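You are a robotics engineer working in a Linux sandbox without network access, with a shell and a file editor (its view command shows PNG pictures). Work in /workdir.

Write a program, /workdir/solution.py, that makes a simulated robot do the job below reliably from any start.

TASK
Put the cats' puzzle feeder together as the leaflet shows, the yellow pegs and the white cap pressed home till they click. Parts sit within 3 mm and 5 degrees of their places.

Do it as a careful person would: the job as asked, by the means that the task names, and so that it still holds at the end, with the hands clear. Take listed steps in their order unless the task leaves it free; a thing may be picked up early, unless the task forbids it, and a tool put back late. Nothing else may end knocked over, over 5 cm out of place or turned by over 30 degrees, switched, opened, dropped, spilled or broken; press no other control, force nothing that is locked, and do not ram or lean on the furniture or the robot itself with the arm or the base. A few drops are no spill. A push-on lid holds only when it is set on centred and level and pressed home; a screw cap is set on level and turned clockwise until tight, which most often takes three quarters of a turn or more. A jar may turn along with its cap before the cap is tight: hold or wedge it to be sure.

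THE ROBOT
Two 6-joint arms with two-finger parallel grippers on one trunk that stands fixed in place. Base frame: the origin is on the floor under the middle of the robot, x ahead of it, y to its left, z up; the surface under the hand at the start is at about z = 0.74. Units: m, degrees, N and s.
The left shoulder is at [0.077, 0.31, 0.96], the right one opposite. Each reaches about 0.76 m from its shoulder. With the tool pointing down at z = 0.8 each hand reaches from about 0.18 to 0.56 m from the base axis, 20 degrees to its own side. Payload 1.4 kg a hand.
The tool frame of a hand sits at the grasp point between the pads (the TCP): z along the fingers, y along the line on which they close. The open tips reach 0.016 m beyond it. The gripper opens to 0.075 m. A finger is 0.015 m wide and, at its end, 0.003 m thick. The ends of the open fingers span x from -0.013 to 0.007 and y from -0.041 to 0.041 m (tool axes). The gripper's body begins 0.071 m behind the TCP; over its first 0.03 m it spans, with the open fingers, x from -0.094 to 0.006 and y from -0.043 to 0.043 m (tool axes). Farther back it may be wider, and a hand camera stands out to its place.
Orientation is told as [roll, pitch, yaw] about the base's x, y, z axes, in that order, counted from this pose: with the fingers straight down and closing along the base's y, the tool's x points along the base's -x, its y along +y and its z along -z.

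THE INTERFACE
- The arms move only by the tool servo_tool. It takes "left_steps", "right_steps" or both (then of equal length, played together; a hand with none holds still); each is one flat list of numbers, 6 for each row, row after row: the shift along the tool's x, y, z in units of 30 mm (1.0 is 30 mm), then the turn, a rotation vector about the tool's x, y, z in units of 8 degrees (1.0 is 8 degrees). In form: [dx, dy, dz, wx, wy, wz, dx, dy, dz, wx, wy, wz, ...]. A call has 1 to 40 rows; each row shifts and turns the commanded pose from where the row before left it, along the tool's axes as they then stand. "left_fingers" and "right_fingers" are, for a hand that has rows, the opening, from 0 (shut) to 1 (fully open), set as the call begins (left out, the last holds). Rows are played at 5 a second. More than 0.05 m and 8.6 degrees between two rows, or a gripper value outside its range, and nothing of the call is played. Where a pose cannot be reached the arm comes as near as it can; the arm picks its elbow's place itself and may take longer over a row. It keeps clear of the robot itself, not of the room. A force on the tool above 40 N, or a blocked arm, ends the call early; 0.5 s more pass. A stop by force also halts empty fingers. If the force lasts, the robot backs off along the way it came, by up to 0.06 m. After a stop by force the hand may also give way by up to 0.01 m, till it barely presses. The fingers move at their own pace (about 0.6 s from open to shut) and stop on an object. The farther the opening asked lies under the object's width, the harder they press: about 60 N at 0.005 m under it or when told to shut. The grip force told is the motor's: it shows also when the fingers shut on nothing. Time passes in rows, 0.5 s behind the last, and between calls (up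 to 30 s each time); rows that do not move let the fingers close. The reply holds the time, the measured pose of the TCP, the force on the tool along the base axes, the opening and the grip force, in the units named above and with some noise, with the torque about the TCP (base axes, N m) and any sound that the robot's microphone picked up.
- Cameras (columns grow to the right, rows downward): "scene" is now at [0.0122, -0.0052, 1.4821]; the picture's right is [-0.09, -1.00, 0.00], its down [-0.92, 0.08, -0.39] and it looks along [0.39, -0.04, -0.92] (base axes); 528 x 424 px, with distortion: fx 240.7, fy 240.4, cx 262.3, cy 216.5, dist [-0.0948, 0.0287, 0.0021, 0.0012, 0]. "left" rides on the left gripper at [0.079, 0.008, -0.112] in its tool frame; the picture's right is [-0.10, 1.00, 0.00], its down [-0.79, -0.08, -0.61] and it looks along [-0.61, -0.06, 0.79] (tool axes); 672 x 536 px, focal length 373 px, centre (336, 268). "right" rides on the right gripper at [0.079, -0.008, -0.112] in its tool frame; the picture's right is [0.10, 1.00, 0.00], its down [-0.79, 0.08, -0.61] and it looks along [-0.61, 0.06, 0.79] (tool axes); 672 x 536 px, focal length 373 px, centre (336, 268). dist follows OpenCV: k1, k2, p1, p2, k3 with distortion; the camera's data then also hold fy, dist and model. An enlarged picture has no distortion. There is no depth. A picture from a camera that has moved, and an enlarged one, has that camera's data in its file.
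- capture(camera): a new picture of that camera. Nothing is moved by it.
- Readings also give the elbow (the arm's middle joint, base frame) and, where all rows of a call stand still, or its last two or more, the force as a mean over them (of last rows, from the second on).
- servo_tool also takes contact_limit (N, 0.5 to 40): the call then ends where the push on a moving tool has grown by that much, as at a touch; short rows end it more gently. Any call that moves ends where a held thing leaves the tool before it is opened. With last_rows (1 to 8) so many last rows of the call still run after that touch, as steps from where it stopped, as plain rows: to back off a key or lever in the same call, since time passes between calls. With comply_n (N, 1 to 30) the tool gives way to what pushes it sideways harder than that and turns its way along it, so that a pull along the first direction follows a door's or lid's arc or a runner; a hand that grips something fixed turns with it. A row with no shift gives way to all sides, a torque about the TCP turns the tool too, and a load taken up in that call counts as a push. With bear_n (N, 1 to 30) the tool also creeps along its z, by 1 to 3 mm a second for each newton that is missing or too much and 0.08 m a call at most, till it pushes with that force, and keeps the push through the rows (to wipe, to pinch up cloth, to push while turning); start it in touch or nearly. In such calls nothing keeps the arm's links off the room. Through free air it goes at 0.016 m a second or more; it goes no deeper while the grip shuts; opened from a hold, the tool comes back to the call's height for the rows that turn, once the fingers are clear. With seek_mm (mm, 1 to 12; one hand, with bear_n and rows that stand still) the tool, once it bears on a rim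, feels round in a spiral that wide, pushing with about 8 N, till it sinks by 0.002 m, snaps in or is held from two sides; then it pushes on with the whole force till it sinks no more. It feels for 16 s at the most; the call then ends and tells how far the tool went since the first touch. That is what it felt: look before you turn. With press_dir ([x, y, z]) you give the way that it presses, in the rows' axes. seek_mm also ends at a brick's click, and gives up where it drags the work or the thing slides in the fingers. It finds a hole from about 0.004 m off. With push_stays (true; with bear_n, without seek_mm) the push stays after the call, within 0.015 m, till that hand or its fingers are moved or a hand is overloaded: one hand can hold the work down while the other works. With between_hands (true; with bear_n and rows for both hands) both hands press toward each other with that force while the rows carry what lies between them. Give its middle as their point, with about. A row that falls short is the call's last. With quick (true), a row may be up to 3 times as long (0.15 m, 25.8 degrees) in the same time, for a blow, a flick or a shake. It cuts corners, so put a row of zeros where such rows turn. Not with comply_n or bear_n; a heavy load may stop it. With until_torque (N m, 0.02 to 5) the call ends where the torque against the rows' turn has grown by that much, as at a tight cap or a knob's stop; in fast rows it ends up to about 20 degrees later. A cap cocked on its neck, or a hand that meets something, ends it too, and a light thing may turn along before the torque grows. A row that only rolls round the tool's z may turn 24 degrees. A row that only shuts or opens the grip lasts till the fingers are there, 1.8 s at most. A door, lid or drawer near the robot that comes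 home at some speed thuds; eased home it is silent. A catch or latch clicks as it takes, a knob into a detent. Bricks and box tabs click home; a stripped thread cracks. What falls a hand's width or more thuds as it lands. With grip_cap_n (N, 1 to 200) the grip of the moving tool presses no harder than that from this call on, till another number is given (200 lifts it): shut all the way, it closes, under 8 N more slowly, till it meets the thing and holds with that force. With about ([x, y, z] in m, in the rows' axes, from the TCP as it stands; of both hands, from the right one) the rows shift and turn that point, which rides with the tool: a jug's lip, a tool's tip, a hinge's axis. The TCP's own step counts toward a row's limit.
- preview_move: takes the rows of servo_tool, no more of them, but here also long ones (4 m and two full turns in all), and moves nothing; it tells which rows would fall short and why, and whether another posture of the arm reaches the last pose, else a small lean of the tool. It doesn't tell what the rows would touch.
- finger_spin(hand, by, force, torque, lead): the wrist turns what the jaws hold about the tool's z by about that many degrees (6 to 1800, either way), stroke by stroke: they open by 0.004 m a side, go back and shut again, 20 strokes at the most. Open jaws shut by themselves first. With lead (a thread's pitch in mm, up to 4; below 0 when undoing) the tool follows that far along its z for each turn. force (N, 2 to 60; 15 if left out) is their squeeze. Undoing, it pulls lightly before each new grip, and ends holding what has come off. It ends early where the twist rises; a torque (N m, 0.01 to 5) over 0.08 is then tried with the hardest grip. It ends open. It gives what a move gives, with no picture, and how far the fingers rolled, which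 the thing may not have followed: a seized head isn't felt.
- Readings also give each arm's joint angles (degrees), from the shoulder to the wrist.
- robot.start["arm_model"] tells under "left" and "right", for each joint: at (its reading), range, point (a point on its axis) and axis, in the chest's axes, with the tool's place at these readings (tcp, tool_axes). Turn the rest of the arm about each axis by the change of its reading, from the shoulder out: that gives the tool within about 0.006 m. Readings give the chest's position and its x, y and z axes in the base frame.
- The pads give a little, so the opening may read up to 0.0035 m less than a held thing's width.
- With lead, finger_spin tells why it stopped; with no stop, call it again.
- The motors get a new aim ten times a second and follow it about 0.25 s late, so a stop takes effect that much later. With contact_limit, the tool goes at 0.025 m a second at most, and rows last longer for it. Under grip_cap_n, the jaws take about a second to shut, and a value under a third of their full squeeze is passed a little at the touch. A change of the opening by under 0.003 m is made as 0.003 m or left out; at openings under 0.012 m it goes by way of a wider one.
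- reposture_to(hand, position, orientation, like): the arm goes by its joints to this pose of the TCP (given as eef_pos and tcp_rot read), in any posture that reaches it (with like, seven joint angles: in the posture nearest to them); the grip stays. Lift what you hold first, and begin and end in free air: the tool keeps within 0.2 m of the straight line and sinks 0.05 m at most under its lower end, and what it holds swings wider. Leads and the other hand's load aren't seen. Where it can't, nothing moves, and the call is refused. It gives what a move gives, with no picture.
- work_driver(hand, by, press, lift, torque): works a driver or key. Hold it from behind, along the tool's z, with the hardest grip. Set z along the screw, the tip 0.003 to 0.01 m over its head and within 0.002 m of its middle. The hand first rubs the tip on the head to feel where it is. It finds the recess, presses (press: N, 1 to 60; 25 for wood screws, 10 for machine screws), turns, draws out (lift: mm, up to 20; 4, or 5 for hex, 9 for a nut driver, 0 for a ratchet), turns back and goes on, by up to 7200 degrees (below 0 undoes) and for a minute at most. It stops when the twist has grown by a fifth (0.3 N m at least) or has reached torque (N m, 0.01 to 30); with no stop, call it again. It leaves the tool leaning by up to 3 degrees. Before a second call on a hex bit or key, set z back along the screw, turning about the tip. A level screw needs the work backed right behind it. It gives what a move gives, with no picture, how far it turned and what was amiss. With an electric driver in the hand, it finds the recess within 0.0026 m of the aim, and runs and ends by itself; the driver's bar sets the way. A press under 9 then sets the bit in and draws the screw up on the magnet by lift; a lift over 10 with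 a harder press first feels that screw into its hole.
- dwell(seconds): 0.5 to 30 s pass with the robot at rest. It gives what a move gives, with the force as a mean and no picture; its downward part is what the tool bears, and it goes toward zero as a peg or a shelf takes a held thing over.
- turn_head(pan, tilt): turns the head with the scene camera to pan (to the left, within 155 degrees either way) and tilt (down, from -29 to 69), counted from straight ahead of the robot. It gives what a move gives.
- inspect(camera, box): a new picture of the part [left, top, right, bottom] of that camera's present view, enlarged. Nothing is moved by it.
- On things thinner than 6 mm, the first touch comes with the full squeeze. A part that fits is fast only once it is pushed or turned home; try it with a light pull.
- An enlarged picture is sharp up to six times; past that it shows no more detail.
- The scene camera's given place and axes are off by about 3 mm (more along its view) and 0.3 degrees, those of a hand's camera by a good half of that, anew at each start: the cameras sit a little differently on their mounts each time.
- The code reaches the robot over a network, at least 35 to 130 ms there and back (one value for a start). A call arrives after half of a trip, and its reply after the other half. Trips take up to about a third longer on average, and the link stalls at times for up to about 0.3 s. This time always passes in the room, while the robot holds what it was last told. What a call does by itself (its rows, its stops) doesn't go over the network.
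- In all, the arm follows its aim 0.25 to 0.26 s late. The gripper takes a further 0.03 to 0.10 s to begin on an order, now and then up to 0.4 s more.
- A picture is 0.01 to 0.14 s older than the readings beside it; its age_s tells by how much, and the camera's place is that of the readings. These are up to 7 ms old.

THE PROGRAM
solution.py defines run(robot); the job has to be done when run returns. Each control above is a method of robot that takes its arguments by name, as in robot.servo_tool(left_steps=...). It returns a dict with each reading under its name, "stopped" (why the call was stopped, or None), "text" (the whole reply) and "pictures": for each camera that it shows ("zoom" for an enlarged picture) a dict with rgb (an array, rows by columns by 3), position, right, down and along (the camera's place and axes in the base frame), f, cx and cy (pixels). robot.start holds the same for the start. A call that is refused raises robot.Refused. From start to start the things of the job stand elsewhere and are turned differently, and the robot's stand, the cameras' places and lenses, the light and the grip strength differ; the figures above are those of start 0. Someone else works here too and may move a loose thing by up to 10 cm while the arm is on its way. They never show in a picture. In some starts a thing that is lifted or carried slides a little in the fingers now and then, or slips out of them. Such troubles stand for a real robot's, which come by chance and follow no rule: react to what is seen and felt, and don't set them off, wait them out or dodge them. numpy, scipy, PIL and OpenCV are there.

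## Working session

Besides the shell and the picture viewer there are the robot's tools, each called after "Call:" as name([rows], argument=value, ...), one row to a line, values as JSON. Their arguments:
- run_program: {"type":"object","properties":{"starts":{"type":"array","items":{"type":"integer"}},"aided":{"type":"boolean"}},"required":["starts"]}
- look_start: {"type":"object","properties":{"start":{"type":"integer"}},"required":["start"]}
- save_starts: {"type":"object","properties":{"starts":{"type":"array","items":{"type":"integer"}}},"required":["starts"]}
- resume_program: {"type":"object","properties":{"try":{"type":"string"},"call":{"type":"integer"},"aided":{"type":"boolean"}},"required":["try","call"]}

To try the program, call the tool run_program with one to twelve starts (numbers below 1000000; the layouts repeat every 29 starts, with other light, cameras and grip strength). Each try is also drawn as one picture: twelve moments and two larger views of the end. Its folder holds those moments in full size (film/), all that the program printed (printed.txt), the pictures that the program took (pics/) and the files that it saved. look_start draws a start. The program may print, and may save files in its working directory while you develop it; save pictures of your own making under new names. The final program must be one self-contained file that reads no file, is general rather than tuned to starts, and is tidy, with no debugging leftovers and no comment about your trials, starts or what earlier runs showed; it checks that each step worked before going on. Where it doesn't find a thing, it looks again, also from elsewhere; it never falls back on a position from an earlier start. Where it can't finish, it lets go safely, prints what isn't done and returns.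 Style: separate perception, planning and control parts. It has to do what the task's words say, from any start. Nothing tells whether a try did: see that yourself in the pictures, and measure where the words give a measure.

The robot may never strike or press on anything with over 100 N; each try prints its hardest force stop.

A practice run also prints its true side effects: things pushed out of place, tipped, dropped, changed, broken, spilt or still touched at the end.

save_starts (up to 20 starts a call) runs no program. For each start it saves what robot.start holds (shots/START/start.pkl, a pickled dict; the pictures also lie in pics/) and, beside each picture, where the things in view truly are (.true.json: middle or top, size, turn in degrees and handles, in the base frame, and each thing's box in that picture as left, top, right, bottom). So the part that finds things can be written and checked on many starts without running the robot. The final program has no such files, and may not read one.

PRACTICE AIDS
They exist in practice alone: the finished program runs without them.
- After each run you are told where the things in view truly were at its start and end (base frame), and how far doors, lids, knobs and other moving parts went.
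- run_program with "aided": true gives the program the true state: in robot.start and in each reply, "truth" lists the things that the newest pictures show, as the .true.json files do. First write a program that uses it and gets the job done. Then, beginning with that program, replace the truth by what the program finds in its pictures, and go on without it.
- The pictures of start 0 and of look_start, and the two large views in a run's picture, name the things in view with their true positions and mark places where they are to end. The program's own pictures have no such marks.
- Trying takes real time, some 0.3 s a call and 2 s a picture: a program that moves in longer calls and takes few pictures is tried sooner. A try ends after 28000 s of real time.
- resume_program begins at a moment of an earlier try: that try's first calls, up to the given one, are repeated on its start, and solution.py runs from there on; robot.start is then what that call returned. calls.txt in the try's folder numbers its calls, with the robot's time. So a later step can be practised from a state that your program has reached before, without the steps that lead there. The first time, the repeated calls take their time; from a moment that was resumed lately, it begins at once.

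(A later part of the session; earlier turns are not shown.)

```bash
cd /workdir; cat src/g_planning.py
```

```text
# ======================================================================================================================
# Planning: room to move
# ======================================================================================================================

TIP_POINTS = surface_points(finger_pieces(1, 0, FINGER[:3]), 0.0035)
SHANK_POINTS = surface_points(finger_pieces(1, 0, FINGER[2:]), 0.008)
BODY_POINTS = surface_points([PALM] + WRIST_AND_CAMERA, 0.014)
HULL_POINTS = surface_points(hand_pieces(OPEN) + WRIST_AND_CAMERA, 0.035)
AXLE_POINTS = surface_points([AXLE_PIECE], 0.003)
LENS = np.array([0.079, 0, -0.112])
RELEASE = 0.016  # by how much the fingers open to let go
NO_WAY = -1000.0  # the merit of what can't be done; what is easy has a merit near zero


def paired(points, width):
    """Points of one finger, for both fingers at that opening."""
    one = points + width / 2 * Y
    return np.vstack([one, one * (1, -1, 1)])


def hand_points(width):
    return np.vstack([paired(TIP_POINTS, width), paired(SHANK_POINTS, width), BODY_POINTS])


def backed(tool, distance):
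    return shifted(tool, -distance * tool[..., :3, 2])


def way_in(tool):
    """The direction from which the fingers come down on both sides of a part: up, as far as their planes allow."""
    return unit(Z - tool[..., 2:3, 1] * tool[..., :3, 1])


class Relief:
    """A map of how high the things on the table reach."""
    LOW, GRAIN, SHAPE = np.array([-0.2, -0.9]), 0.002, (600, 900)

    def __init__(self, boxes, clouds):
        heights = np.full(self.SHAPE, TABLE, np.float32)
        for box in sorted(boxes, key=lambda b: b[:, 2].max()):
            cv2.fillConvexPoly(heights, cv2.convexHull(np.int32(np.stack(self.cells(box)[::-1], 1))), box[:, 2].max())
        for cloud in clouds:
            np.maximum.at(heights, self.cells(cloud), cloud[:, 2])
        self.maps = {0: cv2.morphologyEx(heights, cv2.MORPH_CLOSE, np.ones((3, 3)))}

    @classmethod
    def of(cls, scene, without=None):
        parts = [seat.within(scene.board) for seat in scene.seated] + [p for p in scene.loose if p is not without]
        return cls(scene.supports() + scene.walls, [apply(scene.board, AXLE_POINTS)] + [p.skin() for p in parts])

    def cells(self, points):
        return tuple(np.clip(np.rint((points[..., k] - self.LOW[k]) / self.GRAIN), 0, self.SHAPE[k] - 1).astype(int)
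                     for k in (0, 1))

    def above(self, points, margin=0):
        """How high each point is above the highest thing within the margin round it."""
        if margin not in self.maps:
            self.maps[margin] = cv2.dilate(self.maps[0], np.ones([2 * round(margin / self.GRAIN) + 1] * 2))
        return points[..., 2] - self.maps[margin][self.cells(points)]

    def room(self, tools, points, margin=0):
        """For each pose of a tool, the least height of its points."""
        return self.above(apply(tools, points), margin).min(-1)

    def body_room(self, tools, width):
        """The room to spare under a hand, its fingertips left out."""
        return np.minimum(self.room(tools, paired(SHANK_POINTS, width), 0.004) - 0.002,
                          self.room(tools, BODY_POINTS, 0.008) - 0.003)


def room_merit(room, plenty):
    return np.where(room > 0, -0.8 * ramp(room, plenty, 0) ** 2, NO_WAY)


def trunk_room(read):
    """How far a hand stays clear of the robot's plate and of the pillars under its shoulders, for read poses."""
    x, y, z = np.moveaxis(apply(read, HULL_POINTS), -1, 0)
    plate = np.maximum(np.maximum(x - 0.166, np.abs(y) - 0.448), z - 0.854)
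    pillars = np.maximum(np.hypot(x, np.abs(y) - 0.3) - 0.1, z - 1.0)
    return np.minimum(plate, pillars).min(-1)


def posture_merit(model, tools, lift=0.05, load=0.3):
    """Rates tool poses by the reach to spare, there and higher up, and by the wrist's lever for a push downward."""
    read = model.read(tools, 1)
    q, margin = solve_arm(read, model.side)
    margin = np.minimum(margin, solve_arm(raised(read, lift), model.side)[1] + 2)
    lever = np.linalg.norm((arm_frames(q, model.side)[0][..., 3, :] - read[..., :3, 3])[..., :2], axis=-1)
    merit = -ramp(margin, 13, 2) ** 2 - load * (lever / 0.11) ** 2 - 0.15 * (q[..., 5] / 90) ** 2
    return np.where(margin > 2, merit + room_merit(trunk_room(read) - 0.008, 0.025), NO_WAY)


def attainable(q):
    """Joint angles brought within their ranges."""
    low = np.maximum(JOINT_RANGE[:, 0], np.where(np.arange(6) == 2, STRAIGHT_ELBOW, -np.inf))
    return np.clip(q, low, JOINT_RANGE[:, 1])


def joint_way(side, start, goal):
    """Poses on the way from one read pose to another on which the joints turn evenly."""
    first, last = (attainable(solve_arm(end, side)[0]) for end in (start, goal))
    for count in itertools.count(2):
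        poses = forward(np.linspace(first, last, count), side)
        distance, angle = gap(poses[:-1], poses[1:])
        if distance.max() < 0.035 and angle.max() < 7.5:
            return poses


def clear_level(model, start, goal, relief, points):
    """The lowest height of the TCP at which a hand's points pass from over one pose to over another."""
    for level in np.arange(min(start[2, 3], goal[2, 3]), 1.05, 0.012):
        way = joint_way(model.side, *[model.read(raised(end, max(level - end[2, 3], 0)), 2) for end in (start, goal)])
        trunk = trunk_room(way)
        if relief.room(model.true(way), points, 0.02).min() > 0.022 and trunk.min() >= min(0.005, *trunk[[0, -1]]):
            break
    return level


def facing(side, point, tilt, spin):
    """A tool's axes, tilted forward from straight down toward a point and spun about the fingers."""
    return rot(Z, heading(point - shoulder(side))) @ rot(Y, -np.asarray(tilt)) @ rot(Z, spin) @ DOWN


def vantage(model, relief, point, distance, spin=0, least_tilt=0):
    """A pose from which the hand's camera sees a point at about that distance beyond the fingers; or None."""
    tools = backed(pose(facing(model.side, point, np.arange(least_tilt, 50, 5), spin), point), distance)
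    fit = (posture_merit(model, tools, 0.03, 0) > -0.5) & (relief.room(tools, hand_points(OPEN), 0.02) > 0.035)
    return tools[np.argmax(fit)] if fit.any() else None


# ======================================================================================================================
# Planning: grips
# ======================================================================================================================

GRIP = np.dtype([("tool", float, (4, 4)), ("width", float), ("bite", float), ("merit", float), ("family", "U60"),
                 ("seats", bool), ("gives", bool)])
ALL_ROUND = range(0, 360, 15)


def grips_at(point, width, bites, closing=Y, spins=ALL_ROUND, period=15, merit=0.0, seats=False, gives=False):
    """The grips at a point of a part (in millimetres), from all round the line on which the fingers close.

    A bite is how far beyond the TCP that point lies. The grips of a family differ only by the part's symmetry.
    seats and gives tell whether they leave the part free to be seated, or to be taken by the other hand.
    """
    records = []
    for bite, pitch in itertools.product(bites, range(-180, 180, 10)):
        tool = backed(pose(turn_onto(Y, closing) @ rot(Y, -pitch) @ DOWN, np.array(point) / 1000), bite / 1000)
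        records += [(turned @ tool, width / 1000, bite / 1000, merit - 0.08 * (bite - bites[0]),
                     str((*np.int32([*point, *closing * 9]).tolist(), bite, pitch, spin % period)),
                     seats and abs(pitch) <= 30, gives) for spin, turned in zip(spins, pose(rot(Z, spins)))]
    return records


def tunnel_grips():
    turned = dict(spins=(0, 180), period=180)
    records = []
    for y in (-14, 0, 14):
        records += grips_at((0, y, -3), 53, [8], X, merit=-0.02 * abs(y), seats=True, gives=y != 0, **turned)
    for x, z in ((0, 25), (-23, 8), (23, 8)):
        records += grips_at((x, 0, z), 56, [8], merit=-0.5, seats=x == 0, **turned)
    for y, sign in itertools.product((-1, 1), repeat=2):
        for spoke in rot(Y, range(0, -181, -30)) @ X:  # on the wall
            records += grips_at(25 * spoke + (0, 21 * y, 2.5), 3.3, [10], sign * spoke, merit=-0.5, gives=True, **turned)
        for spoke in rot(Y, (-36, -144)) @ X:  # from the arch to the opposite foot
            records += grips_at((0, 17 * y, 2.5) - 3.3 * spoke, 59.5, [6], sign * spoke, merit=-0.7, **turned)
    return records


def grip_table(records):
    return np.array(records, GRIP).view(np.recarray)


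GRIPS = {
    CUP: grip_table(grips_at((0, 0, 8), 46, [8], seats=True)),
    LID: grip_table(grips_at((0, 0, 7), 15, [9], seats=True) + grips_at((0, 0, -6), 48, [10], merit=-0.8, gives=True)),
    TUNNEL: grip_table(tunnel_grips()),
    PEG: grip_table(grips_at((0, 0, 17), 15, [10, 13], seats=True) + grips_at((0, 0, 6), 15.5, [10, 13], merit=-0.1)
                    + grips_at((0, 0, -9), 16, [10, 13], gives=True)
                    + grips_at((0, 0, -3), 16, [10, 13], merit=-0.3, gives=True)
                    + grips_at((0, 0, -26), 9, [10, 12], merit=-0.6, gives=True)
                    + [grip for end in (Z, -Z) for grip in grips_at((0, 0, 0), 58, [11], end, [0], merit=-0.6)]),
    SPINNER: grip_table(grips_at((0, 0, 9), 22, [8, 11], period=90, seats=True)
                        + grips_at((28, 0, -5), 4, [10], spins=range(0, 360, 90), period=90, merit=-0.5, gives=True)),
    CAP: grip_table(grips_at((0, 0, 2), 18, [9, 12], seats=True) + grips_at((0, 0, -2), 18, [9, 12], merit=-0.1)),
}
SKINS = {kind: KDTree(kind.skin) for kind in KINDS}

# How a part may be set down: what points up in its frame, by how much that may be off, and the turnovers still due.
RESTS = {CUP: [(Z, 20, 0), (X, 20, 1)], LID: [(Z, 35, 0)], TUNNEL: [(rot(X, -23) @ Z, 17, 0), (Y, 15, 1)],
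         PEG: [(X, 35, 0)], SPINNER: [(Z, 35, 0), (X, 25, 1)], CAP: [(Z, 24, 0), (X, 24, 1)]}


def levelled(part):
    """A part's pose; a round one is spun so that its y is level."""
    if part.kind.period:
        return part.pose
    return pose(rot(Z, heading(part.pose[:3, 2])) @ rot(Y, part.tilt), part.position)


def touches(kind, tools, points):
    """Whether a hand's points meet a part, for each pose of the tool in the part's frame."""
    return np.isfinite(SKINS[kind].query(apply(tools, points), distance_upper_bound=0.0026)[0]).any(-1)


def rest_merit(kind, rotations):
    """Rates the orientations in which a part might be let go on the table."""
    x, y, z = np.abs(rotations[..., 2, 0]), np.abs(rotations[..., 2, 1]), rotations[..., 2, 2]
    up = np.stack([x, y, z] if kind is TUNNEL else [np.hypot(x, y), 0 * z, z], -1)
    offs = [(angle_between(up, rest) / tolerance, due) for rest, tolerance, due in RESTS[kind]]
    return np.max([np.where(off < 1, -0.7 * off ** 2 - 3 * due, NO_WAY) for off, due in offs], 0)


def gripped(part, tool, grip):
    """A part in the tool's frame, once the fingers have shut on it and brought it into line."""
    held = inverse(tool) @ part.pose
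    bite = apply(held @ grip.tool, grip.bite * Z)
    held = turned_about(held, bite, turn_onto((held @ grip.tool)[:3, 1], Y))
    return Part(part.kind, shifted(held, -bite[1] * Y))


def motion_onto(part, other):
    """The motion that takes a part to another's place with the least turn that its symmetry allows."""
    rotation = turn_onto(part.pose[:3, 2], other.pose[:3, 2])
    if part.kind.period:
        turns = other.pose[:3, :3] @ rot(Z, range(0, 360, part.kind.period)) @ part.pose[:3, :3].T
        rotation = max(turns, key=np.trace)
    return pose(rotation, other.position - rotation @ part.position)


def landing_miss(foot, entry, eye):
    """How far beside its entry a part's foot stands, going by the line of sight on which it was seen."""
    return (foot + (foot - eye) * (entry[2] - foot[2]) / (foot[2] - eye[2])) - entry


# ======================================================================================================================
# Planning: how a part gets to its seat
# ======================================================================================================================

@dataclass(eq=False)
class Move:
    """A pose for one hand's tool."""
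    merit: float = NO_WAY
    side: str = None
    tool: np.ndarray = None

    def __bool__(self):
        return bool(self.merit > NO_WAY / 2)


@dataclass(eq=False)
class Pick(Move):
    """Taking a part: with which grip, how far the fingers are open before, and how far they scoop it along y."""
    part: Part = None
    grip: np.record = None
    opening: float = OPEN
    scoop: float = 0.0


class Seating(Move):
    """The pose in which the held part is seated."""


class PutDown(Move):
    """The pose in which the held part is let go on the table."""


@dataclass(eq=False)
class Handover(Move):
    """The pose in which the held part is offered, and how the other hand takes it."""
    taking: Pick = None


def best_of(sort, side, merits, tools):
    return sort(merits.max(), side, tools[np.argmax(merits)]) if len(merits) else sort()


def by_merit(move):
    return move.merit


def other_side(side):
    return "left" if side == "right" else "right"


class Planner:
    """Plans the way of one loose part to one seat: directly, through the other hand, or by way of the table."""
    PUT_DOWN_COST = 2.5
    MEETINGS = [(x, 0, z) for x in (0.30, 0.37) for z in (0.86, 0.90)]

    def __init__(self, scene, part, seat, models):
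        self.scene, self.part, self.kind, self.models = scene, part, part.kind, models
        self.seat, self.relief = seat.within(scene.board), Relief.of(scene, part)
        self.handover_cost = 1.0 if self.kind is PEG else 3.5
        self.seating_merits = {}

    def finger_gap(self, tools, widths, sign):
        """How far from the part one finger finds room; under zero where it has to scoop the part aside."""
        free = [self.relief.room(shifted(tools, sign * (widths / 2 + out)[:, None] * tools[:, :3, 1]),
                                 TIP_POINTS * (1, sign, 1)) > 0.0005 for out in np.arange(-5, 19) / 1000]
        return (np.cumprod(free, 0).sum(0) - 6) / 1000

    def picks(self, side, skew):
        """The best way to pick the part up for each family of grips, with the fingers that far askew."""
        part = replace(self.part, pose=levelled(self.part))
        grips, tools = GRIPS[self.kind], part.pose @ GRIPS[self.kind].tool
        keep = (np.abs(tools[:, 2, 1]) < 0.42) & (tools[:, 2, 2] < -0.45)
        grips, tools = grips[keep], tools[keep]
        bites = tools[:, :3, 3] + grips.bite[:, None] * tools[:, :3, 2]
        tools = turned_about(tools, bites, rot(Z, skew))
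        upper = part.skin()[part.skin()[:, 2] > part.position[2]]
        keep = posture_merit(self.models[side], tools) > NO_WAY / 2
        grips, tools = grips[keep], tools[keep]
        merits = grips.merit - 3 * tools[:, 2, 1] ** 2 - abs(skew) / 25 - 6 * np.mean(self.relief.above(upper) < -0.004)
< truncated lines 315-323 >
...ide], centred, load=0.15)
        best = {}
        for k in np.argsort(-merits)[:np.sum(merits > NO_WAY / 2)]:
            if grips.family[k] in best and best[grips.family[k]].merit >= merits[k]:
                continue
            merit = merits[k] + room_merit(self.relief.body_room(centred[k], openings[k]), 0.015)
            way = inverse(part.pose) @ shifted(tools[k], np.outer([0, 0.008, 0.016, 0.03], way_in(tools[k])))
            if (merit > best.get(grips.family[k], Move()).merit + 1e-6 and merit > NO_WAY / 2
                    and not touches(self.kind, way, hand_points(grips.width[k] + 0.009 + abs(skew) / 3000)).any()):
                best[grips.family[k]] = Pick(merit, side, centred[k], part, grips[k], openings[k], scoops[k])
        return list(best.values())

    def pressing_merit(self, side, tools):
        """The soft arm presses a part home by aiming well below it, and that pose has to be open to it, too."""
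        if not self.kind.clicks:
            return 0.0
        return np.maximum(posture_merit(self.models[side], raised(tools, -0.07), 0, 0), -1.2)

    def pick_to_press(self):
        """The pick with which a part that stands in its seat is best pressed home."""
        picks = [pick for side in SIDE for pick in self.picks(side, 0) if pick.grip.seats]
        return max(picks, default=Pick(), key=lambda pick: pick.merit + self.pressing_merit(pick.side, pick.tool)
                   + posture_merit(self.models[pick.side], pick.tool, load=0.9))

    def seating(self, side, held, width):
        """How a hand seats the part that it holds (given in the tool's frame)."""
        tools = self.seat.pose @ pose(rot(Z, range(0, 360, self.kind.period or 10))) @ inverse(held.pose)
        merits = posture_merit(self.models[side], tools, self.kind.depth + 0.04, 0.9 if self.kind.clicks else 0.4)
        tools, merits = tools[merits > NO_WAY / 2], merits[merits > NO_WAY / 2]
        merits += self.pressing_merit(side, tools)
        merits += room_merit(self.relief.room(tools, paired(TIP_POINTS, width + RELEASE), 0.002), 0.003)
        merits += room_merit(self.relief.body_room(tools, width + RELEASE), 0.015)
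        entry = self.seat.entry
        sights = entry + np.linspace(0.15, 0.7, 20)[:, None] * (apply(tools, LENS) - entry)[:, None]
        merits -= 0.6 * (self.relief.above(sights, 0.004).min(-1, initial=1) < 0)
        return best_of(Seating, side, merits - NO_WAY ** 2 * (angle_between(held.pose[:3, 2], -Z) > 42), tools)

    def seating_merit(self, side, grip):
        if (side, grip.family) not in self.seating_merits:
            seating = self.seating(side, Part(self.kind, inverse(grip.tool)), grip.width) if grip.seats else Move()
            self.seating_merits[side, grip.family] = seating.merit
        return self.seating_merits[side, grip.family]

    def seating_grips(self, side):
        """The grips with which a hand seats the part well; their merit is that of seating it."""
        grips = GRIPS[self.kind][GRIPS[self.kind].seats].copy()
        grips.merit += [self.seating_merit(side, grip) for grip in grips]
        return grips[grips.merit > max(grips.merit.max() - 0.25, NO_WAY / 2)]

    def handover(self, side, held, width):
        """How a hand passes the part that it holds to the other hand."""
        taker = other_side(side)
        grips = self.seating_grips(taker)
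        giver = KDTree(np.vstack([hand_points(width), hand_points(width + RELEASE)]))
        takings = []
        for grip in grips:
            tool, points = held.pose @ grip.tool, hand_points(grip.width + RELEASE)
            space = giver.query(apply(backed(tool, np.array([[0], [0.03]])), points), distance_upper_bound=0.012)[0].min()
            if space > 0.005 and not touches(self.kind, grip.tool, hand_points(grip.width + 0.009)):
                takings.append(Pick(grip.merit - 0.8 * ramp(space, 0.012, 0.005), taker, tool, held, grip,
                                    min(grip.width + RELEASE, OPEN)))
        tilt, spin, lean = np.array(list(itertools.product(range(-15, 76, 15), range(-105, 106, 15), range(0, 76, 15)))).T
        offers = np.concatenate([pose(rot(X, -lean * SIDE[side]) @ facing(side, np.array(point), tilt, spin), point)
                                 for point in self.MEETINGS]) @ pose(position=-held.position)
        merits = self.meeting_merit(side, offers, width)
        offers, merits = offers[merits > NO_WAY / 2], merits[merits > NO_WAY / 2]
        best = Handover()
        for taking in sorted(takings, key=by_merit, reverse=True)[:24]:
            totals = merits + taking.merit - self.handover_cost
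            hopeful = totals > best.merit
            totals[hopeful] += self.meeting_merit(taker, offers[hopeful] @ taking.tool, taking.opening)
            if totals.max(initial=NO_WAY) > max(best.merit, NO_WAY / 2):
                best = Handover(totals.max(), side, offers[np.argmax(totals)], taking)
        return best

    def meeting_merit(self, side, tools, width):
        """Rates a hand's poses for a handover: within easy reach, low, and with its wrist on its own side."""
        margin = np.minimum(solve_arm(tools, side)[1], solve_arm(backed(tools, 0.06), side)[1])
        outward = apply(tools, (-0.04, 0, -0.17))[:, 1] * SIDE[side]
        merits = np.where((margin > 9) & (outward > 0.04) & (tools[:, 2, 2] < 0), 0.0, NO_WAY)
        fit = merits == 0
        merits[fit] = (room_merit(self.relief.room(tools[fit], hand_points(width)[::7], 0.02) - 0.02, 0.02)
                       - 0.5 * ramp(margin[fit], 25, 9) ** 2 - 0.3 * ramp(outward[fit], 0.12, 0.04)
                       - 2 * (tools[fit, 2, 3] - 0.85) + room_merit(trunk_room(tools[fit]) - 0.02, 0.02))
        return merits

    def free_spots(self, side):
        """Clear places on the table, and how well they suit the hand that is to pick the part up again."""
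        server = max(SIDE, key=lambda s: self.seating_grips(s).merit.max(initial=NO_WAY))
        fetcher = other_side(server) if self.kind is PEG else server
        spots = np.array(list(itertools.product(np.arange(0.27, 0.55, 0.025), np.arange(-0.5, 0.51, 0.025), [TABLE])))
        inland = [cv2.pointPolygonTest(np.float32(self.scene.table[:, :2]), spot[:2], True) for spot in spots.tolist()]
        merits = (-4 * np.abs(reach_to(fetcher, spots) - 0.33) - 8 * np.maximum(reach_to(side, spots) - 0.45, 0)
                  - 0.5 * ramp(np.array(inland), 0.13, 0.07) - 0.4 * (self.relief.above(spots, 0.08) < -0.002))
        merits[(np.array(inland) < 0.06) | (self.relief.above(spots, round(self.kind.radius + 0.02, 2)) < -0.002)] = NO_WAY
        best = np.argsort(-merits)[:6]
        return spots[best], merits[best]

    def put_down(self, side, held, width, anyhow=False):
        """How a hand sets the part down where, and turned so that, it is easier to take; or just somehow."""
        yaw, tilt, roll = np.array(list(itertools.product(ALL_ROUND, range(-35, 51, 5), (-15, 0, 15)))).T
        turns = pose(rot(Z, yaw) @ rot(Y, -tilt) @ rot(X, roll) @ DOWN)
        rests = rest_merit(self.kind, turns @ held.pose) - np.abs(roll) / 50 - self.PUT_DOWN_COST
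        if anyhow:
            rests[(roll == 0) & (tilt % 15 == 0)] = 0
        turns, rests = turns[rests > NO_WAY / 2], rests[rests > NO_WAY / 2]
        feet = apply(turns, held.position)
        feet[:, 2] = apply(turns, held.skin())[..., 2].min(-1, initial=1)
        spots, spot_merits = self.free_spots(side)
        tools = shifted(turns, spots[:, None] - feet).reshape(-1, 4, 4)
        merits = np.add.outer(spot_merits, rests).ravel() + posture_merit(self.models[side], tools, load=0.1)
        tools, merits = tools[merits > NO_WAY / 2], merits[merits > NO_WAY / 2]
        merits += room_merit(self.relief.room(tools, paired(TIP_POINTS, width + RELEASE)) + 0.001, 0.002)
        merits += room_merit(self.relief.body_room(tools, width + RELEASE), 0.012)
        return best_of(PutDown, side, merits, tools)

    def onward(self, side, held, width):
        """The best next move with the part in a hand."""
        best = self.seating(side, held, width)
        if best.merit < -self.handover_cost and self.kind not in (CUP, CAP):
            best = max(best, self.handover(side, held, width), key=by_merit)
        if best.merit < -self.PUT_DOWN_COST:
            best = max(best, self.put_down(side, held, width), key=by_merit)
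        return best


def reach_to(side, points):
    return np.linalg.norm((points - shoulder(side))[..., :2], axis=-1)


def choose_pick(planners, failed):
    """The planner and the pick that promise the best way to the seat; picks like those that failed count less."""
    best, best_merit = (None, Pick()), NO_WAY / 2
    for skews in ([0], [-20, 20]):
        options = [(planner, pick) for planner in planners for side in SIDE for skew in skews
                   for pick in planner.picks(side, skew)]
        for (_, pick), tool in itertools.product(options, failed):
            distance, angle = gap(pick.tool, tool)
            pick.merit -= 0.8 * ramp(distance + angle / 1000, 0.06, 0.0)
        options.sort(key=lambda option: -option[1].merit)
        routes = [(Planner.seating, 0, [o for o in options if o[1].grip.seats]),
                  (Planner.handover, planners[0].handover_cost, [o for o in options if o[1].grip.gives][:10]),
                  (Planner.put_down, Planner.PUT_DOWN_COST, options[:40])]
        for onward, cost, fitting in routes:
            for planner, pick in fitting:
                if pick.merit - cost > best_merit + 0.2:
                    held = Part(planner.kind, inverse(pick.grip.tool))
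                    merit = pick.merit + onward(planner, pick.side, held, pick.grip.width).merit
                    if VERBOSE: print('   ', onward.__name__, pick.side, pick.grip.family, round(pick.merit, 2), round(merit, 2))  #dbg
                    if merit > best_merit:
                        best, best_merit = (planner, pick), merit
        if best_merit > -4:
            break
    return best


# ======================================================================================================================
# Planning: the order of work, and drawing the board near
# ======================================================================================================================

# Which hand usually seats each kind, and how far from its shoulder it does so with ease.
SERVERS = {CUP: ("left", 0.54), LID: ("left", 0.54), TUNNEL: ("right", 0.50), PEG: ("left", 0.50),
           SPINNER: ("right", 0.51), CAP: ("right", 0.51)}

BOARD_DRAG = 0.125  # the radius at which the board's friction acts against turning


def next_seat(scene):
    """Of the seats that are due, one that a part stands in, or else the farthest; None once all is done."""
    return max(scene.due(), default=None, key=lambda seat: (
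        scene.standing_in(seat) is not None, reach_to(SERVERS[seat.kind][0], seat.within(scene.board).position)))


def remoteness(boards, seated):
    """By how much the farthest empty seats lie beyond easy reach, for poses of the board."""
    beyond = [reach_to(SERVERS[seat.kind][0], apply(boards, seat.position)) - SERVERS[seat.kind][1]
              for seat in SEATS if seat not in seated]
    return 0.015 * np.log(np.sum(np.exp(np.array(beyond) / 0.015), 0) / 2)


def board_handles(seated):
    """Where the board can be pinched: by the axle, or by the walls round empty wells.

    Gives the middle, the width, the ways in which the fingers can close, and how far they may be tilted.
    """
    handles = [((*AXLE, 0.046), 0.008, ALL_ROUND, 40)] if is_free(AXLE, seated) else []
    if all(is_free(well, seated) for well in WELLS):
        handles += [((x, 0.0893, 0.023), 0.0213, (0, 180), 20) for x, _ in WELLS]
        handles += [((x, 0.055, 0.023), width, (90, 270), 20)
                    for x, width in ((-0.1318, 0.0363), (-0.045, 0.0426), (0.045, 0.0426), (0.1318, 0.0363))]
    return handles


def trailed(board, handle, shifts, steps=12):
    """The board's poses while it is drawn along each shift by a handle that lets it swivel."""
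    boards = [np.broadcast_to(board, (len(shifts), 4, 4))]
    for _ in range(steps):
        point = apply(boards[-1], handle)
        lever = (point - boards[-1][:, :3, 3]) * (1, 1, 0)
        swivel = np.cross(lever, shifts / steps) / (BOARD_DRAG ** 2 + np.sum(lever ** 2, -1, keepdims=True))
        boards.append(shifted(turned_about(boards[-1], point, turn(swivel)), shifts / steps))
    return np.stack(boards, 1)


@dataclass(eq=False)
class Drag(Move):
    """Pinching the board, and the motions that draw it near."""
    width: float = 0.0
    motions: np.ndarray = None


def plan_drag(scene, models):
    """The drag that brings the empty seats best within reach without the board's meeting anything."""
    relief = Relief.of(scene)
    beside_board = [part.skin() for part in scene.loose if part.position[2] < TABLE + BOARD_TOP + 0.005
                    or np.any(np.abs(apply(inverse(scene.board), part.position)[:2]) > BOARD_HALF)]
    ground = Relief(scene.trays + scene.walls, beside_board)
    outline = surface_points([BOARD_PIECE * (1, 1, 0) + (0, 0, 1e-5) * (BOARD_PIECE > 0)], 0.012)
    outline = outline[np.any(np.abs(outline[:, :2]) > BOARD_HALF - 0.004, 1)]
    shifts = np.array(list(itertools.product(np.arange(-0.24, 0.061, 0.015), np.arange(-0.18, 0.181, 0.015), [0])))
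    front = scene.table[:, 0].min()
    best = Drag()
    for middle, width, spins, steepest in board_handles(scene.seated):
        boards = trailed(scene.board, np.array(middle), shifts)
        swept = apply(boards[:, 2::2], outline)
        merits = (-25 * np.maximum(remoteness(boards[:, -1], scene.seated), -0.01) - np.linalg.norm(shifts, axis=1)
                  - 0.5 * (ground.above(swept[:, -1], 0.026).min(-1) < -0.002))
        merits[(ground.above(swept, 0.008).min((1, 2)) < -0.002) | (swept[:, -1, :, 0].min(-1) < front + 0.02)] = NO_WAY
        chosen = np.argsort(-merits)[:40]
        motions, merits = boards[chosen] @ inverse(scene.board), merits[chosen]
        spin, tilt = np.array(list(itertools.product(spins, range(-20, steepest + 1, 10)))).T
        tools = scene.board @ backed(pose(rot(Z, spin) @ rot(Y, -tilt) @ DOWN, middle), 0.009)
        for side in SIDE:
            starts = (posture_merit(models[side], tools, load=0.15) - np.abs(tilt) / steepest * 0.3
                      + room_merit(relief.body_room(tools, width + RELEASE), 0.01))
            for k in np.argsort(-starts)[:min(6, np.sum(starts > NO_WAY / 2))]:
                ends = motions[:, -1] @ tools[k]
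                totals = (merits + 0.4 * (starts[k] + posture_merit(models[side], ends, load=0.15))
                          + room_merit(ground.body_room(ends, width + RELEASE), 0.01))
                if totals.max() > max(best.merit, NO_WAY / 4):
                    best = Drag(totals.max(), side, tools[k], width, motions[np.argmax(totals)])
    return best
```

```bash
cd /workdir; sed -n 1,330p src/h_control.py
```

```text
# ======================================================================================================================
# Control: the head and the arms
# ======================================================================================================================

class Setback(Exception):
    """A step didn't work."""


class Stopped(Setback):
    """The robot ended a move early."""


class Head:
    """The scene camera."""
    TILT = 57
    FIELD = box_corners((0.19, -0.66, TABLE), (SHELVES, 0.66, TABLE + 0.06))

    def __init__(self, robot):
        self.robot, self.pan, self.tiles, self.correction = robot, None, [], np.eye(4)

    def turn_to(self, pan):
        """Turns the head, and lays out the tiles that cover the table in its picture."""
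        self.robot.turn_head(pan=pan, tilt=self.TILT)
        picture = self.robot.capture(camera="scene")["pictures"]["scene"]
        lens = np.array([[picture["f"], 0, picture["cx"]], [0, picture.get("fy", picture["f"]), picture["cy"]], Z])
        pixels = cv2.projectPoints(apply(inverse(camera_pose(picture)), self.FIELD), np.zeros(3), np.zeros(3), lens,
                                   np.array(picture.get("dist", np.zeros(5))))[0][:, 0]
        size = np.array(picture["rgb"].shape[1::-1])
        low, step = np.maximum(pixels.min(0), 2), (np.minimum(pixels.max(0), size - 2) - np.maximum(pixels.min(0), 2)) / (4, 2)
        self.tiles = [np.int32([*(low + step * cell - 2), *(low + step * cell + step + 2)]).tolist()
                      for cell in itertools.product(range(4), range(2))]
        self.pan = pan

    def overview(self, pan=0):
        if pan != self.pan:
            self.turn_to(pan)
        picture = stitch([self.robot.inspect(camera="scene", box=box)["pictures"]["zoom"] for box in self.tiles])
        camera = camera_pose(picture) @ self.correction
        wood = plan_view(View.of(picture, camera), TABLE)[25:140, 50:-50]
        return View.of(picture, camera, white_balance(wood.reshape(-1, 3)))


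class Arm:
    """One arm. It is moved by the true poses of its tool, and looks through its hand's camera."""

    def __init__(self, robot, side):
        self.robot, self.side, self.model = robot, side, ArmModel(side)
        self.take_in(robot.start)
        picture = robot.start["pictures"][side]
        self.given_mount = self.mount = inverse(self.read) @ camera_pose(picture)
        self.lens, self.gains = View.of(picture, self.mount), np.ones(3)
        self.held = None  # the part in the fingers, in the tool's frame
        self.clicked = False  # whether a click was heard since the last grip

    def take_in(self, reply):
        roll, pitch, yaw = reply[self.side + "_tcp_rot"]
        self.read = pose(rot(Z, yaw) @ rot(Y, pitch) @ rot(X, roll) @ DOWN, reply[self.side + "_eef_pos"])
        self.width = reply[self.side + "_grip_width"]

    def listen(self, reply):
        self.clicked |= "snap" in reply["text"]
        return reply

    @property
    def tool(self):
        return self.model.true(self.read)

    @property
    def eye(self):
        return (self.tool @ self.mount)[:3, 3]

    @property
    def load(self):
        """The held part, in the base frame."""
        return self.held.within(self.tool)

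    def play(self, poses, width=None, **options):
        """Moves the tool by the steps between read poses."""
        steps = inverse(poses[:-1]) @ poses[1:]
        rows = np.c_[steps[:, :3, 3] / 0.03, np.degrees(rotvec_of(steps[:, :3, :3])) / 8]
        if width is not None:
            options[self.side + "_fingers"] = float(np.clip(width / OPEN, 0, 1))
        for first in range(0, len(rows), 40):
            options[self.side + "_steps"] = rows[first:first + 40].ravel().tolist()
            reply = self.listen(self.robot.servo_tool(**options))
            self.take_in(reply)
            if self.held and self.width < 0.0015:
                lost, self.held = self.held, None
                raise Setback(f"the {lost.kind.name} slipped out")
            if reply["stopped"]:
                raise Stopped(f"the {self.side} arm was stopped: {reply['stopped']}")

    def stay(self, rows, width=None, **options):
        self.play(np.array([self.read] * (rows + 1)), width, **options)

    def go(self, goal, step=0.02, width=None):
        """Moves in a straight line."""
        self.play(blend(self.read, self.model.read(goal), step), width)

    def shift(self, offset, step=0.01):
        self.go(shifted(self.tool, offset), step)

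    def rise(self, height, direction=Z):
        """Draws back by that much. After a push, the first of the way only takes the load off."""
        goal = shifted(self.tool, height * direction)
        for _ in range(3):
            if (goal - self.tool)[:3, 3] @ direction > 0.01:
                self.go(goal, 0.012)

    def close_in(self, offset):
        """A step down that makes up for most of a small error aside; all of it would overshoot."""
        self.shift(offset * (0.7, 0.7, 1), 0.007)

    def reach(self, goal, way):
        """The last of the way to a grip. The joints' friction holds the tool back, so it aims a little farther."""
        self.shift((goal - self.tool)[:3, 3] + 0.002 * way, 0.005)
        if (goal - self.tool)[:3, 3] @ way > 0.0005:
            self.shift((goal - self.tool)[:3, 3] + 0.001 * way, 0.005)

    def swing(self, goal, width=None):
        self.play(joint_way(self.side, self.read, self.model.read(goal)), width)

    def travel(self, goal, relief, width=None):
        """Goes up as far as needed, across, and down to the goal."""
        points = hand_points(max(self.width, width or 0))[::2]
        if self.held:
            points = np.vstack([points, self.held.skin()[::5]])
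        level = clear_level(self.model, self.tool, goal, relief, points)
        if level > self.tool[2, 3] + 0.004:
            self.shift((level - self.tool[2, 3]) * Z, 0.03)
        self.swing(raised(goal, max(level - goal[2, 3], 0)), width)
        if level > goal[2, 3] + 0.004:
            self.go(goal, 0.03)

    @property
    def parking(self):
        """The pose beside the table in which the arm is out of the way and out of the head's view."""
        return self.model.true(forward(np.array([70 * SIDE[self.side], 0, 95, 75, 0, 0]), self.side))

    @property
    def standby(self):
        """The pose over the arm's end of the table in which the head can see the board."""
        point = np.array([0.3, 0.43 * SIDE[self.side], 0.93])
        return pose(facing(self.side, point, 5, 0), point)

    def grip(self, width):
        """Shuts the fingers on something of about that width."""
        self.clicked = False
        self.stay(3, 0.0)
        if not -0.0045 < self.width - width < 0.004 or self.width < 0.0015:
            raise Setback(f"the {self.side} fingers shut to {self.width:.4f} m instead of {width:.4f} m")

    def let_go(self):
        self.held = None
        self.stay(2, self.width + RELEASE)

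    def press(self, force, rows):
        """Bears straight down. The push builds up over some seconds, stays, and adds to an earlier one."""
        self.stay(rows, bear_n=force, press_dir=(-self.tool[2, :3]).tolist())

    def ease(self):
        """Ends a push: a stop at a touch brings the soft arm's aim back to where the tool is."""
        with suppress(Stopped):
            self.play(raised(self.read, -0.0036 * np.arange(7)), contact_limit=0.5)

    def press_till_click(self, rows, pushes):
        """Presses ever harder, up to the robot's own limit of force at most."""
        with suppress(Stopped):
            for _ in range(pushes):
                if not self.clicked:
                    self.press(30, rows)
        self.ease()

    def look(self, point=None, radius=0.0):
        """A picture, enlarged round a point if one is given, and the pixels in it that the hand hides."""
        if point is None:
            picture = self.listen(self.robot.capture(camera=self.side))["pictures"][self.side]
        else:
            point = apply(inverse(self.tool), point)
            half = np.clip(radius * self.lens.scale(point), 50, 260) * np.array([1.25, 1])
            middle = np.clip(self.lens.project(point), half, self.lens.size - half)
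            box = np.int32([*(middle - half), *(middle + half)]).tolist()
            picture = self.listen(self.robot.inspect(camera=self.side, box=box))["pictures"]["zoom"]
        self.read = camera_pose(picture) @ inverse(self.given_mount)
        view = View.of(picture, self.tool @ self.mount, self.gains)
        return view, hand_mask(view, self.tool, self.width + 0.0015 * bool(self.held))

    def calibrate_camera(self):
        """Finds the camera's colour cast and its true place on the hand, by looking at the fingers over the table."""
        for y in (0.27, 0.33, 0.21):
            self.swing(pose(rot(Z, 20 * SIDE[self.side]) @ rot(Y, -5) @ DOWN, (0.22, y * SIDE[self.side], 0.93)), OPEN)
            view, _ = self.look()
            gains = white_balance(view.rgb[:200, 150:520].reshape(-1, 3))
            self.gains = self.gains * gains
            offset = find_fingers(replace(view, rgb=view.rgb * np.float32(gains), camera=self.mount), self.width)
            if offset is not None:
                self.mount = shifted(self.mount, -offset)
                return

    def find_board(self, scene, board, slack):
        """Looks at the board near where it is expected, and learns from it how far off the arm is.

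        slack scales how far the board itself may be from there. Returns the board's pose.
        """
        view, hidden = self.look()
        parts = [p for p in scene.loose if view.local(p.position)[2] > 0.05] + ([self.load] if self.held else [])
        hidden |= view.cover([piece for part in parts for piece in part.pieces()], 5)
        tool, origin = self.tool, board[:3, 3]
        spread = self.model.spread(self.read, origin) + spread_of((0.002 * slack, 0.002 * slack, 0.0004), (0.1, 0.1, 0.5 * slack))
        seen, remaining, share = spot_board(view, board, scene.seated, hidden, spread)
        surprise = twist_between(board, seen)
        if share < 0.45:
            raise Setback(f"the {self.side} hand doesn't see the board where it was")
        if surprise @ np.linalg.solve(spread, surprise) < 40:
            self.model.learn(self.read, board, seen, spread, remaining)
        return self.tool @ inverse(tool) @ seen

    def find_part(self, part, spread, loose):
        """Looks for a part near where it is expected."""
        view, hidden = self.look(part.position, part.kind.radius + 0.03)
        seen = spot_part(view, part, hidden, spread, loose)
        if seen.score < 0.5:
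            raise Setback(f"the {self.side} hand doesn't see the {part.kind.name} where it was")
        return seen

    def check_part(self, part, spread, cover=()):
        """Measures a part that has just been seen or placed; cover is what else hides it."""
        view, hidden = self.look(part.position, part.kind.radius + 0.012)
        return polish(view, part, hidden | view.cover(cover, 12), spread, (0.005, 0.003, 0.002, 0.001, 0.0006))

    def check_held(self, slack):
        """Measures how the held part sits in the fingers."""
        view, hidden = self.look(self.load.position, self.held.kind.radius + 0.012)
        self.held = spot_held(view, self.tool, self.held, hidden, slack)


# ======================================================================================================================
# Control: the steps of the job
# ======================================================================================================================

LOOKING_HEIGHT = 0.045  # from how far above its grip a hand first looks at a thing


def grasp(arm, pick, relief):
    """Grips a loose part. If it lies otherwise than planned for, returns its pose and leaves it."""
    part = pick.part
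    arm.travel(raised(pick.tool, LOOKING_HEIGHT), relief, pick.opening)
    seen = arm.find_part(part, spread_of((0.008, 0.008, 0.003), 6), loose=True)
    moved = np.linalg.norm(seen.position - part.position) > 0.018
    if moved or turn_apart(part.kind, seen.pose, part.pose) > 14:
        found = replace(seen, pose=pose(seen.pose[:3, :3], seen.position if moved else part.position))
        return raised(found.pose, part.skin()[:, 2].min() - found.skin()[:, 2].min())
    goal = motion_onto(part, seen) @ pick.tool
    up, aside = way_in(goal), -pick.scoop * goal[:3, 1]
    arm.go(shifted(goal, 0.024 * up + aside))
    closer = arm.check_part(seen, spread_of((0.003, 0.003, 0.002), 2))
    if closer.score < 0.35:
        raise Setback(f"the {part.kind.name} has moved")
    goal = shifted(goal, closer.position - seen.position)
    arm.close_in(goal[:3, 3] + 0.010 * up + aside - arm.tool[:3, 3])
    arm.reach(goal, -up)
    arm.grip(pick.grip.width)
    arm.held = gripped(closer, arm.tool, pick.grip)
    return None


def put_down(arm, move, relief):
    arm.travel(raised(move.tool, 0.03), relief)
    arm.go(raised(move.tool, 0.002), 0.01)
    arm.press(2, 3)
    arm.ease()
    arm.let_go()
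    arm.rise(0.05, way_in(arm.tool))


def take_over(taker, giver, grip):
    """Grips the part that the other hand offers."""
    offered = giver.load
    taker.go(backed(offered.pose @ grip.tool, 0.05))
    seen = taker.find_part(offered, spread_of(0.007, 3), loose=False)
    goal = motion_onto(offered, seen) @ offered.pose @ grip.tool
    taker.go(backed(goal, 0.024))
    fingers = [apply(motion_onto(offered, seen) @ giver.tool, piece) for piece in hand_pieces(giver.width)]
    closer = taker.check_part(seen, spread_of(0.003, 2), fingers)
    goal = shifted(goal, closer.position - seen.position)
    taker.go(backed(goal, 0.008), 0.008)
    taker.reach(goal, goal[:3, 2])
    held = gripped(closer, taker.tool, grip)
    taker.grip(grip.width)
    taker.held = held


def hand_over(giver, taker, move, relief):
    """Passes the held part on. Each hand comes in from its own side, and the one that ends empty leaves."""
    taking = move.taking
    waiting = backed(move.tool @ taking.tool, 0.045)
    giver.travel(shifted(move.tool, 0.07 * SIDE[giver.side] * Y), relief)
    taker.travel(shifted(waiting, 0.06 * SIDE[taker.side] * Y), relief, taking.opening)
    giver.go(move.tool)
    giver.check_held(1)
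    try:
        take_over(taker, giver, taking.grip)
    finally:
        empty = giver if taker.held else taker
        empty.let_go()
        empty.go(backed(empty.tool, 0.05), 0.015)
        empty.shift(0.08 * SIDE[empty.side] * Y, 0.03)
        empty.travel(empty.parking, relief)
    taker.check_held(1.5)


class Insertion:
    """Brings a held part to its seat: it lands it, sees whether it is over its opening, and only then presses."""
    ATTEMPTS = 8

    def __init__(self, arm, planner, seat):
        self.arm, self.planner, self.scene, self.seat, self.kind = arm, planner, planner.scene, seat, seat.kind
        self.board, self.bias = self.scene.board, np.zeros(3)

    @property
    def goal(self):
        return self.seat.within(self.board)

    @property
    def depth(self):
        """How far the part's foot is in."""
        return self.goal.entry[2] - self.arm.load.foot[2]

    def measure_part(self, slack):
        if self.seat.sunk > 0:
```

```bash
cd /workdir; sed -n 331,620p src/h_control.py
```

```text
            self.arm.held.sunk = min(self.depth, self.seat.sunk)
        self.arm.check_held(slack)

    def measure(self, slack):
        self.measure_part(slack)
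        self.board = self.arm.find_board(self.scene, self.board, slack)
        if gap(self.board, self.scene.board)[0] > 0.02:
            raise Setback("the board has moved")

    def hover(self):
        """Brings the part high over its seat. Tells whether it still sits in the fingers as it did."""
        arm, before = self.arm, self.arm.held
        move = self.planner.seating(arm.side, arm.held, arm.width)
        if not move:
            raise Setback(f"the {self.kind.name} can't be seated as it is held")
        arm.travel(raised(move.tool, self.kind.depth + 0.048), self.planner.relief)
        self.measure(1)
        return turn_apart(self.kind, before.pose, arm.held.pose) < 10

    def land(self):
        """Comes down in one steady descent, till the part touches or is in."""
        arm = self.arm
        arm.go(shifted(motion_onto(arm.load, self.goal) @ arm.tool, (self.kind.depth + 0.017) * Z + self.bias), 0.015)
        self.measure(0.5)
        for height in (0.007, -0.002):
            arm.close_in(self.goal.entry + self.bias + height * Z - arm.load.foot)
        arm.press(4, 3 if self.kind.clicks else 5)

    def press_home(self):
        """Tells whether the part went in. One that is to click is then never drawn out again: it would lift the board."""
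        arm = self.arm
        if not self.kind.clicks:
            arm.press(8, 4 + int(self.kind.depth / 0.003))
            arm.ease()
            self.measure(0.5)
            return self.depth > min(self.kind.depth - 0.0035, 0.014)
        arm.press_till_click(rows=8, pushes=1)
        if not arm.clicked:
            self.measure_part(0.5)
            log('  depth', self.depth * 1000)  #dbg
            if self.depth < 0.0062:
                return False
            arm.press_till_click(rows=20, pushes=3)
        return True

    def settle(self):
        """Presses the landed part home if it stands over its opening; else notes by how much it missed and lifts it."""
        arm = self.arm
        self.measure(0.5)
        foot, entry = arm.load.foot, self.goal.entry
        miss = landing_miss(foot, entry, arm.eye)
        log('landed', self.kind.name, 'foot-entry', foot - entry, 'miss', miss, 'tilt', angle_between(arm.load.pose[:3, 2], self.board[:3, 2]))  #dbg
        aside = np.linalg.norm([miss[:2], (foot - entry)[:2]], axis=1)
        if (arm.clicked or self.depth > 0.003 or aside.min() < self.kind.capture + 0.0005) and self.press_home():
            return True
        error = [miss[:2], (foot - entry)[:2]][int(self.depth > 0.003)]
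        self.bias[:2] -= 0.6 * error * min(1, 0.003 / np.linalg.norm(error))
        arm.rise(0.04 + self.depth)
        return False

    def carry_out(self, landed=False):
        if landed and self.settle():
            return self.finish()
        for _ in range(self.ATTEMPTS):
            if self.hover():
                self.land()
                if self.settle():
                    return self.finish()
        raise Setback(f"the {self.kind.name} doesn't go in")

    def finish(self):
        """Lets go, and checks that the part sits in its place."""
        arm = self.arm
        arm.let_go()
        if arm.clicked:
            self.scene.seated.append(self.seat)
        arm.rise(0.045)
        if arm.clicked:
            return
        with_part = replace(self.scene, seated=self.scene.seated + [self.seat])
        self.board = arm.find_board(with_part, self.board, 1)
        seen = arm.check_part(self.goal, spread_of(0.003, 3))
        off = seen.position - self.goal.position
        log('finish', self.kind.name, off, turn_apart(self.kind, seen.pose, self.goal.pose), seen.score)  #dbg
        if self.kind is CAP or (self.kind is PEG and off[2] > 0.001):
            raise Setback(f"the {self.kind.name} hasn't clicked")
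        if seen.score < 0.4 or np.linalg.norm(off) > 0.005:
            raise Setback(f"the {self.kind.name} doesn't sit right")
        self.scene.seated.append(self.seat)


def drag_board(arm, drag, scene):
    relief = Relief.of(scene)
    arm.travel(raised(drag.tool, 0.055), relief, drag.width + RELEASE)
    board = arm.find_board(scene, scene.board, 1)
    if gap(board, scene.board)[0] > 0.02:
        raise Setback("the board has moved")
    goal = board @ inverse(scene.board) @ drag.tool
    arm.go(raised(goal, 0.02))
    for height in (0.009, 0):
        arm.close_in((raised(goal, height) - arm.tool)[:3, 3])
    arm.grip(drag.width)
    arm.play(arm.model.read(drag.motions @ arm.tool))
    arm.let_go()
    arm.rise(0.05)
    scene.board = drag.motions[-1] @ scene.board


# ======================================================================================================================
# Control: the job
# ======================================================================================================================

class Job:
    """Looks at the table, does the next thing that is due, and looks again."""
    TRIES = 9  # for each seat
    DRAGS = 4
    PANS = (0, 15, -15)
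    LOOKOUTS = [(0.3, 0.55), (0.55, 0.55), (0.68, 0.35), (0.45, 0.3), (0.28, 0.2), (0.4, 0.0), (0.62, 0.05)]

    def __init__(self, robot):
        self.robot, self.head = robot, Head(robot)
        self.arms = {side: Arm(robot, side) for side in SIDE}
        self.models = {side: arm.model for side, arm in self.arms.items()}
        self.scene, self.drags, self.failed_picks = None, 0, []

    @property
    def seated(self):
        return self.scene.seated if self.scene else []

    def prepare(self):
        """Gets the arms out of the view, and calibrates the cameras and the arms on the board."""
        for arm in self.arms.values():
            arm.calibrate_camera()
            arm.swing(arm.parking)
        for pan in self.PANS:
            view = self.head.overview(pan)
            board = find_board(view, [], view.cover([]))
            if board is not None:
                self.head.correction = level_camera(view, board)
                break
        self.look_round()
        relief = Relief.of(self.scene)
        for arm in self.arms.values():
            for spin, tilt in ((0, 10), (-50, 5), (50, 5), (0, 35)):
                tool = vantage(arm.model, relief, apply(self.scene.board, BOARD_TOP * Z), 0.15, spin, tilt)
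                if tool is not None:
                    arm.travel(tool, relief)
                    with suppress(Setback):
                        arm.find_board(self.scene, self.scene.board, 0.2)
            arm.travel(arm.parking, relief)

    def look_round(self):
        """Surveys the table; if the board or the next part isn't found, also with the head turned aside."""
        scene = None
        for pan in self.PANS:
            scene = survey(self.head.overview(pan), self.seated) or scene
            if scene and (not scene.due() or scene.parts(scene.due()[0].kind)):
                break
        if not scene:
            raise Setback("the board isn't to be seen")
        self.scene = scene

    def search(self, kind):
        """Looks for a part that the head doesn't see with the hands' cameras, from place to place."""
        relief = Relief.of(self.scene)
        for side, arm in self.arms.items():
            for x, y in self.LOOKOUTS:
                tool = vantage(arm.model, relief, np.array([x, y * SIDE[side], TABLE]), 0.17)
                if tool is not None:
                    arm.travel(tool, relief, OPEN)
                    view, hidden = arm.look()
                    self.scene.loose += find_loose(view, self.scene, [kind], hidden)
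                    if self.scene.parts(kind):
                        return
            self.park(side)
        raise Setback(f"no {kind.name} is to be seen")

    def advance(self, seat):
        """Draws the board near if that is due; else takes a part to the seat, or to where that is easier from."""
        remote = remoteness(self.scene.board, self.seated)
        if self.drags < self.DRAGS and remote > 0.025:
            drag = plan_drag(self.scene, self.models)
            if drag and remoteness(drag.motions[-1] @ self.scene.board, self.seated) < remote - 0.02:
                self.drags += 1
                return drag_board(self.arms[drag.side], drag, self.scene)
        if not self.scene.parts(seat.kind):
            self.search(seat.kind)
        standing = self.scene.standing_in(seat)
        planner, arm = self.fetch(seat, standing)
        self.scene.loose.remove(planner.part)
        if planner.part is standing:
            return Insertion(arm, planner, seat).carry_out(landed=True)
        arm.rise(0.045)
        arm.check_held(1.5)
        move = planner.onward(arm.side, arm.held, arm.width)
        if isinstance(move, Handover) and move:
            giver, arm = arm, self.arms[move.taking.side]
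            hand_over(giver, arm, move, planner.relief)
            move = planner.seating(arm.side, arm.held, arm.width)
        if not move:
            raise Setback(f"there is no way on with the {seat.kind.name}")
        if isinstance(move, PutDown):
            return put_down(arm, move, planner.relief)
        return Insertion(arm, planner, seat).carry_out()

    def fetch(self, seat, standing):
        """Grips the part that stands in the seat, or else the one with the best way there. Returns planner and arm."""
        for _ in range(3):
            if standing:
                planner = Planner(self.scene, standing, seat, self.models)
                pick = planner.pick_to_press()
            else:
                planners = [Planner(self.scene, part, seat, self.models) for part in self.scene.parts(seat.kind)]
                planner, pick = choose_pick(planners, self.failed_picks)
            if not pick:
                raise Setback(f"no {seat.kind.name} can be reached")
            self.park(other_side(pick.side))
            self.failed_picks.append(pick.tool)
            otherwise = grasp(self.arms[pick.side], pick, Relief.of(self.scene))
            self.failed_picks.pop()
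            if otherwise is None:
                return planner, self.arms[pick.side]
            planner.part.pose = otherwise
        raise Setback(f"it isn't clear how the {seat.kind.name} lies")

    def park(self, side):
        arm = self.arms[side]
        if gap(arm.tool, arm.parking)[0] > 0.05:
            arm.travel(arm.parking, Relief.of(self.scene))

    def set_aside(self, arm, seat):
        """Sets the held part down on the table, after a look at where the board is now."""
        arm.rise(0.05)
        arm.travel(arm.standby, Relief.of(self.scene))
        view = self.head.overview(0)
        board = find_board(view, self.seated, view.cover([]))
        if board is not None:
            self.scene.board = board
        arm.check_held(1.5)
        planner = Planner(self.scene, arm.load, seat, self.models)
        move = planner.put_down(arm.side, arm.held, arm.width) or planner.put_down(arm.side, arm.held, arm.width, True)
        if move:
            put_down(arm, move, planner.relief)

    def recover(self, seat):
        """After a setback, gets the hands clear; an empty one first, and the other sets down what it holds."""
        for arm in sorted(self.arms.values(), key=lambda a: a.held is not None):
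            for _ in range(3):
                with suppress(Setback, self.robot.Refused):
                    if arm.held:
                        self.set_aside(arm, seat)
                    if not arm.held and gap(arm.tool, arm.parking)[0] > 0.05:
                        arm.let_go()
                        arm.rise(0.04, way_in(arm.tool))
                        self.park(arm.side)
            if arm.held:
                raise Setback(f"the {arm.held.kind.name} can't be set down")

    def carry_out(self):
        self.prepare()
        tries = Counter()
        while (seat := next_seat(self.scene)) and tries[seat] < self.TRIES:
            tries[seat] += 1
            try:
                self.advance(seat)
                for side in SIDE:
                    self.park(side)
            except (Setback, self.robot.Refused) as trouble:
                print("Setback:", trouble)
                self.recover(seat)
            self.look_round()


def run(robot):
    job = Job(robot)
    try:
        job.carry_out()
    except (Setback, robot.Refused) as trouble:
        print("Stopped:", trouble)
    missing = Counter(seat.kind.name for seat in SEATS if seat not in job.seated)
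    print("Not seated: " + ", ".join(f"{count} x {name}" for name, count in missing.items()) if missing else
          "The feeder is put together.")
```

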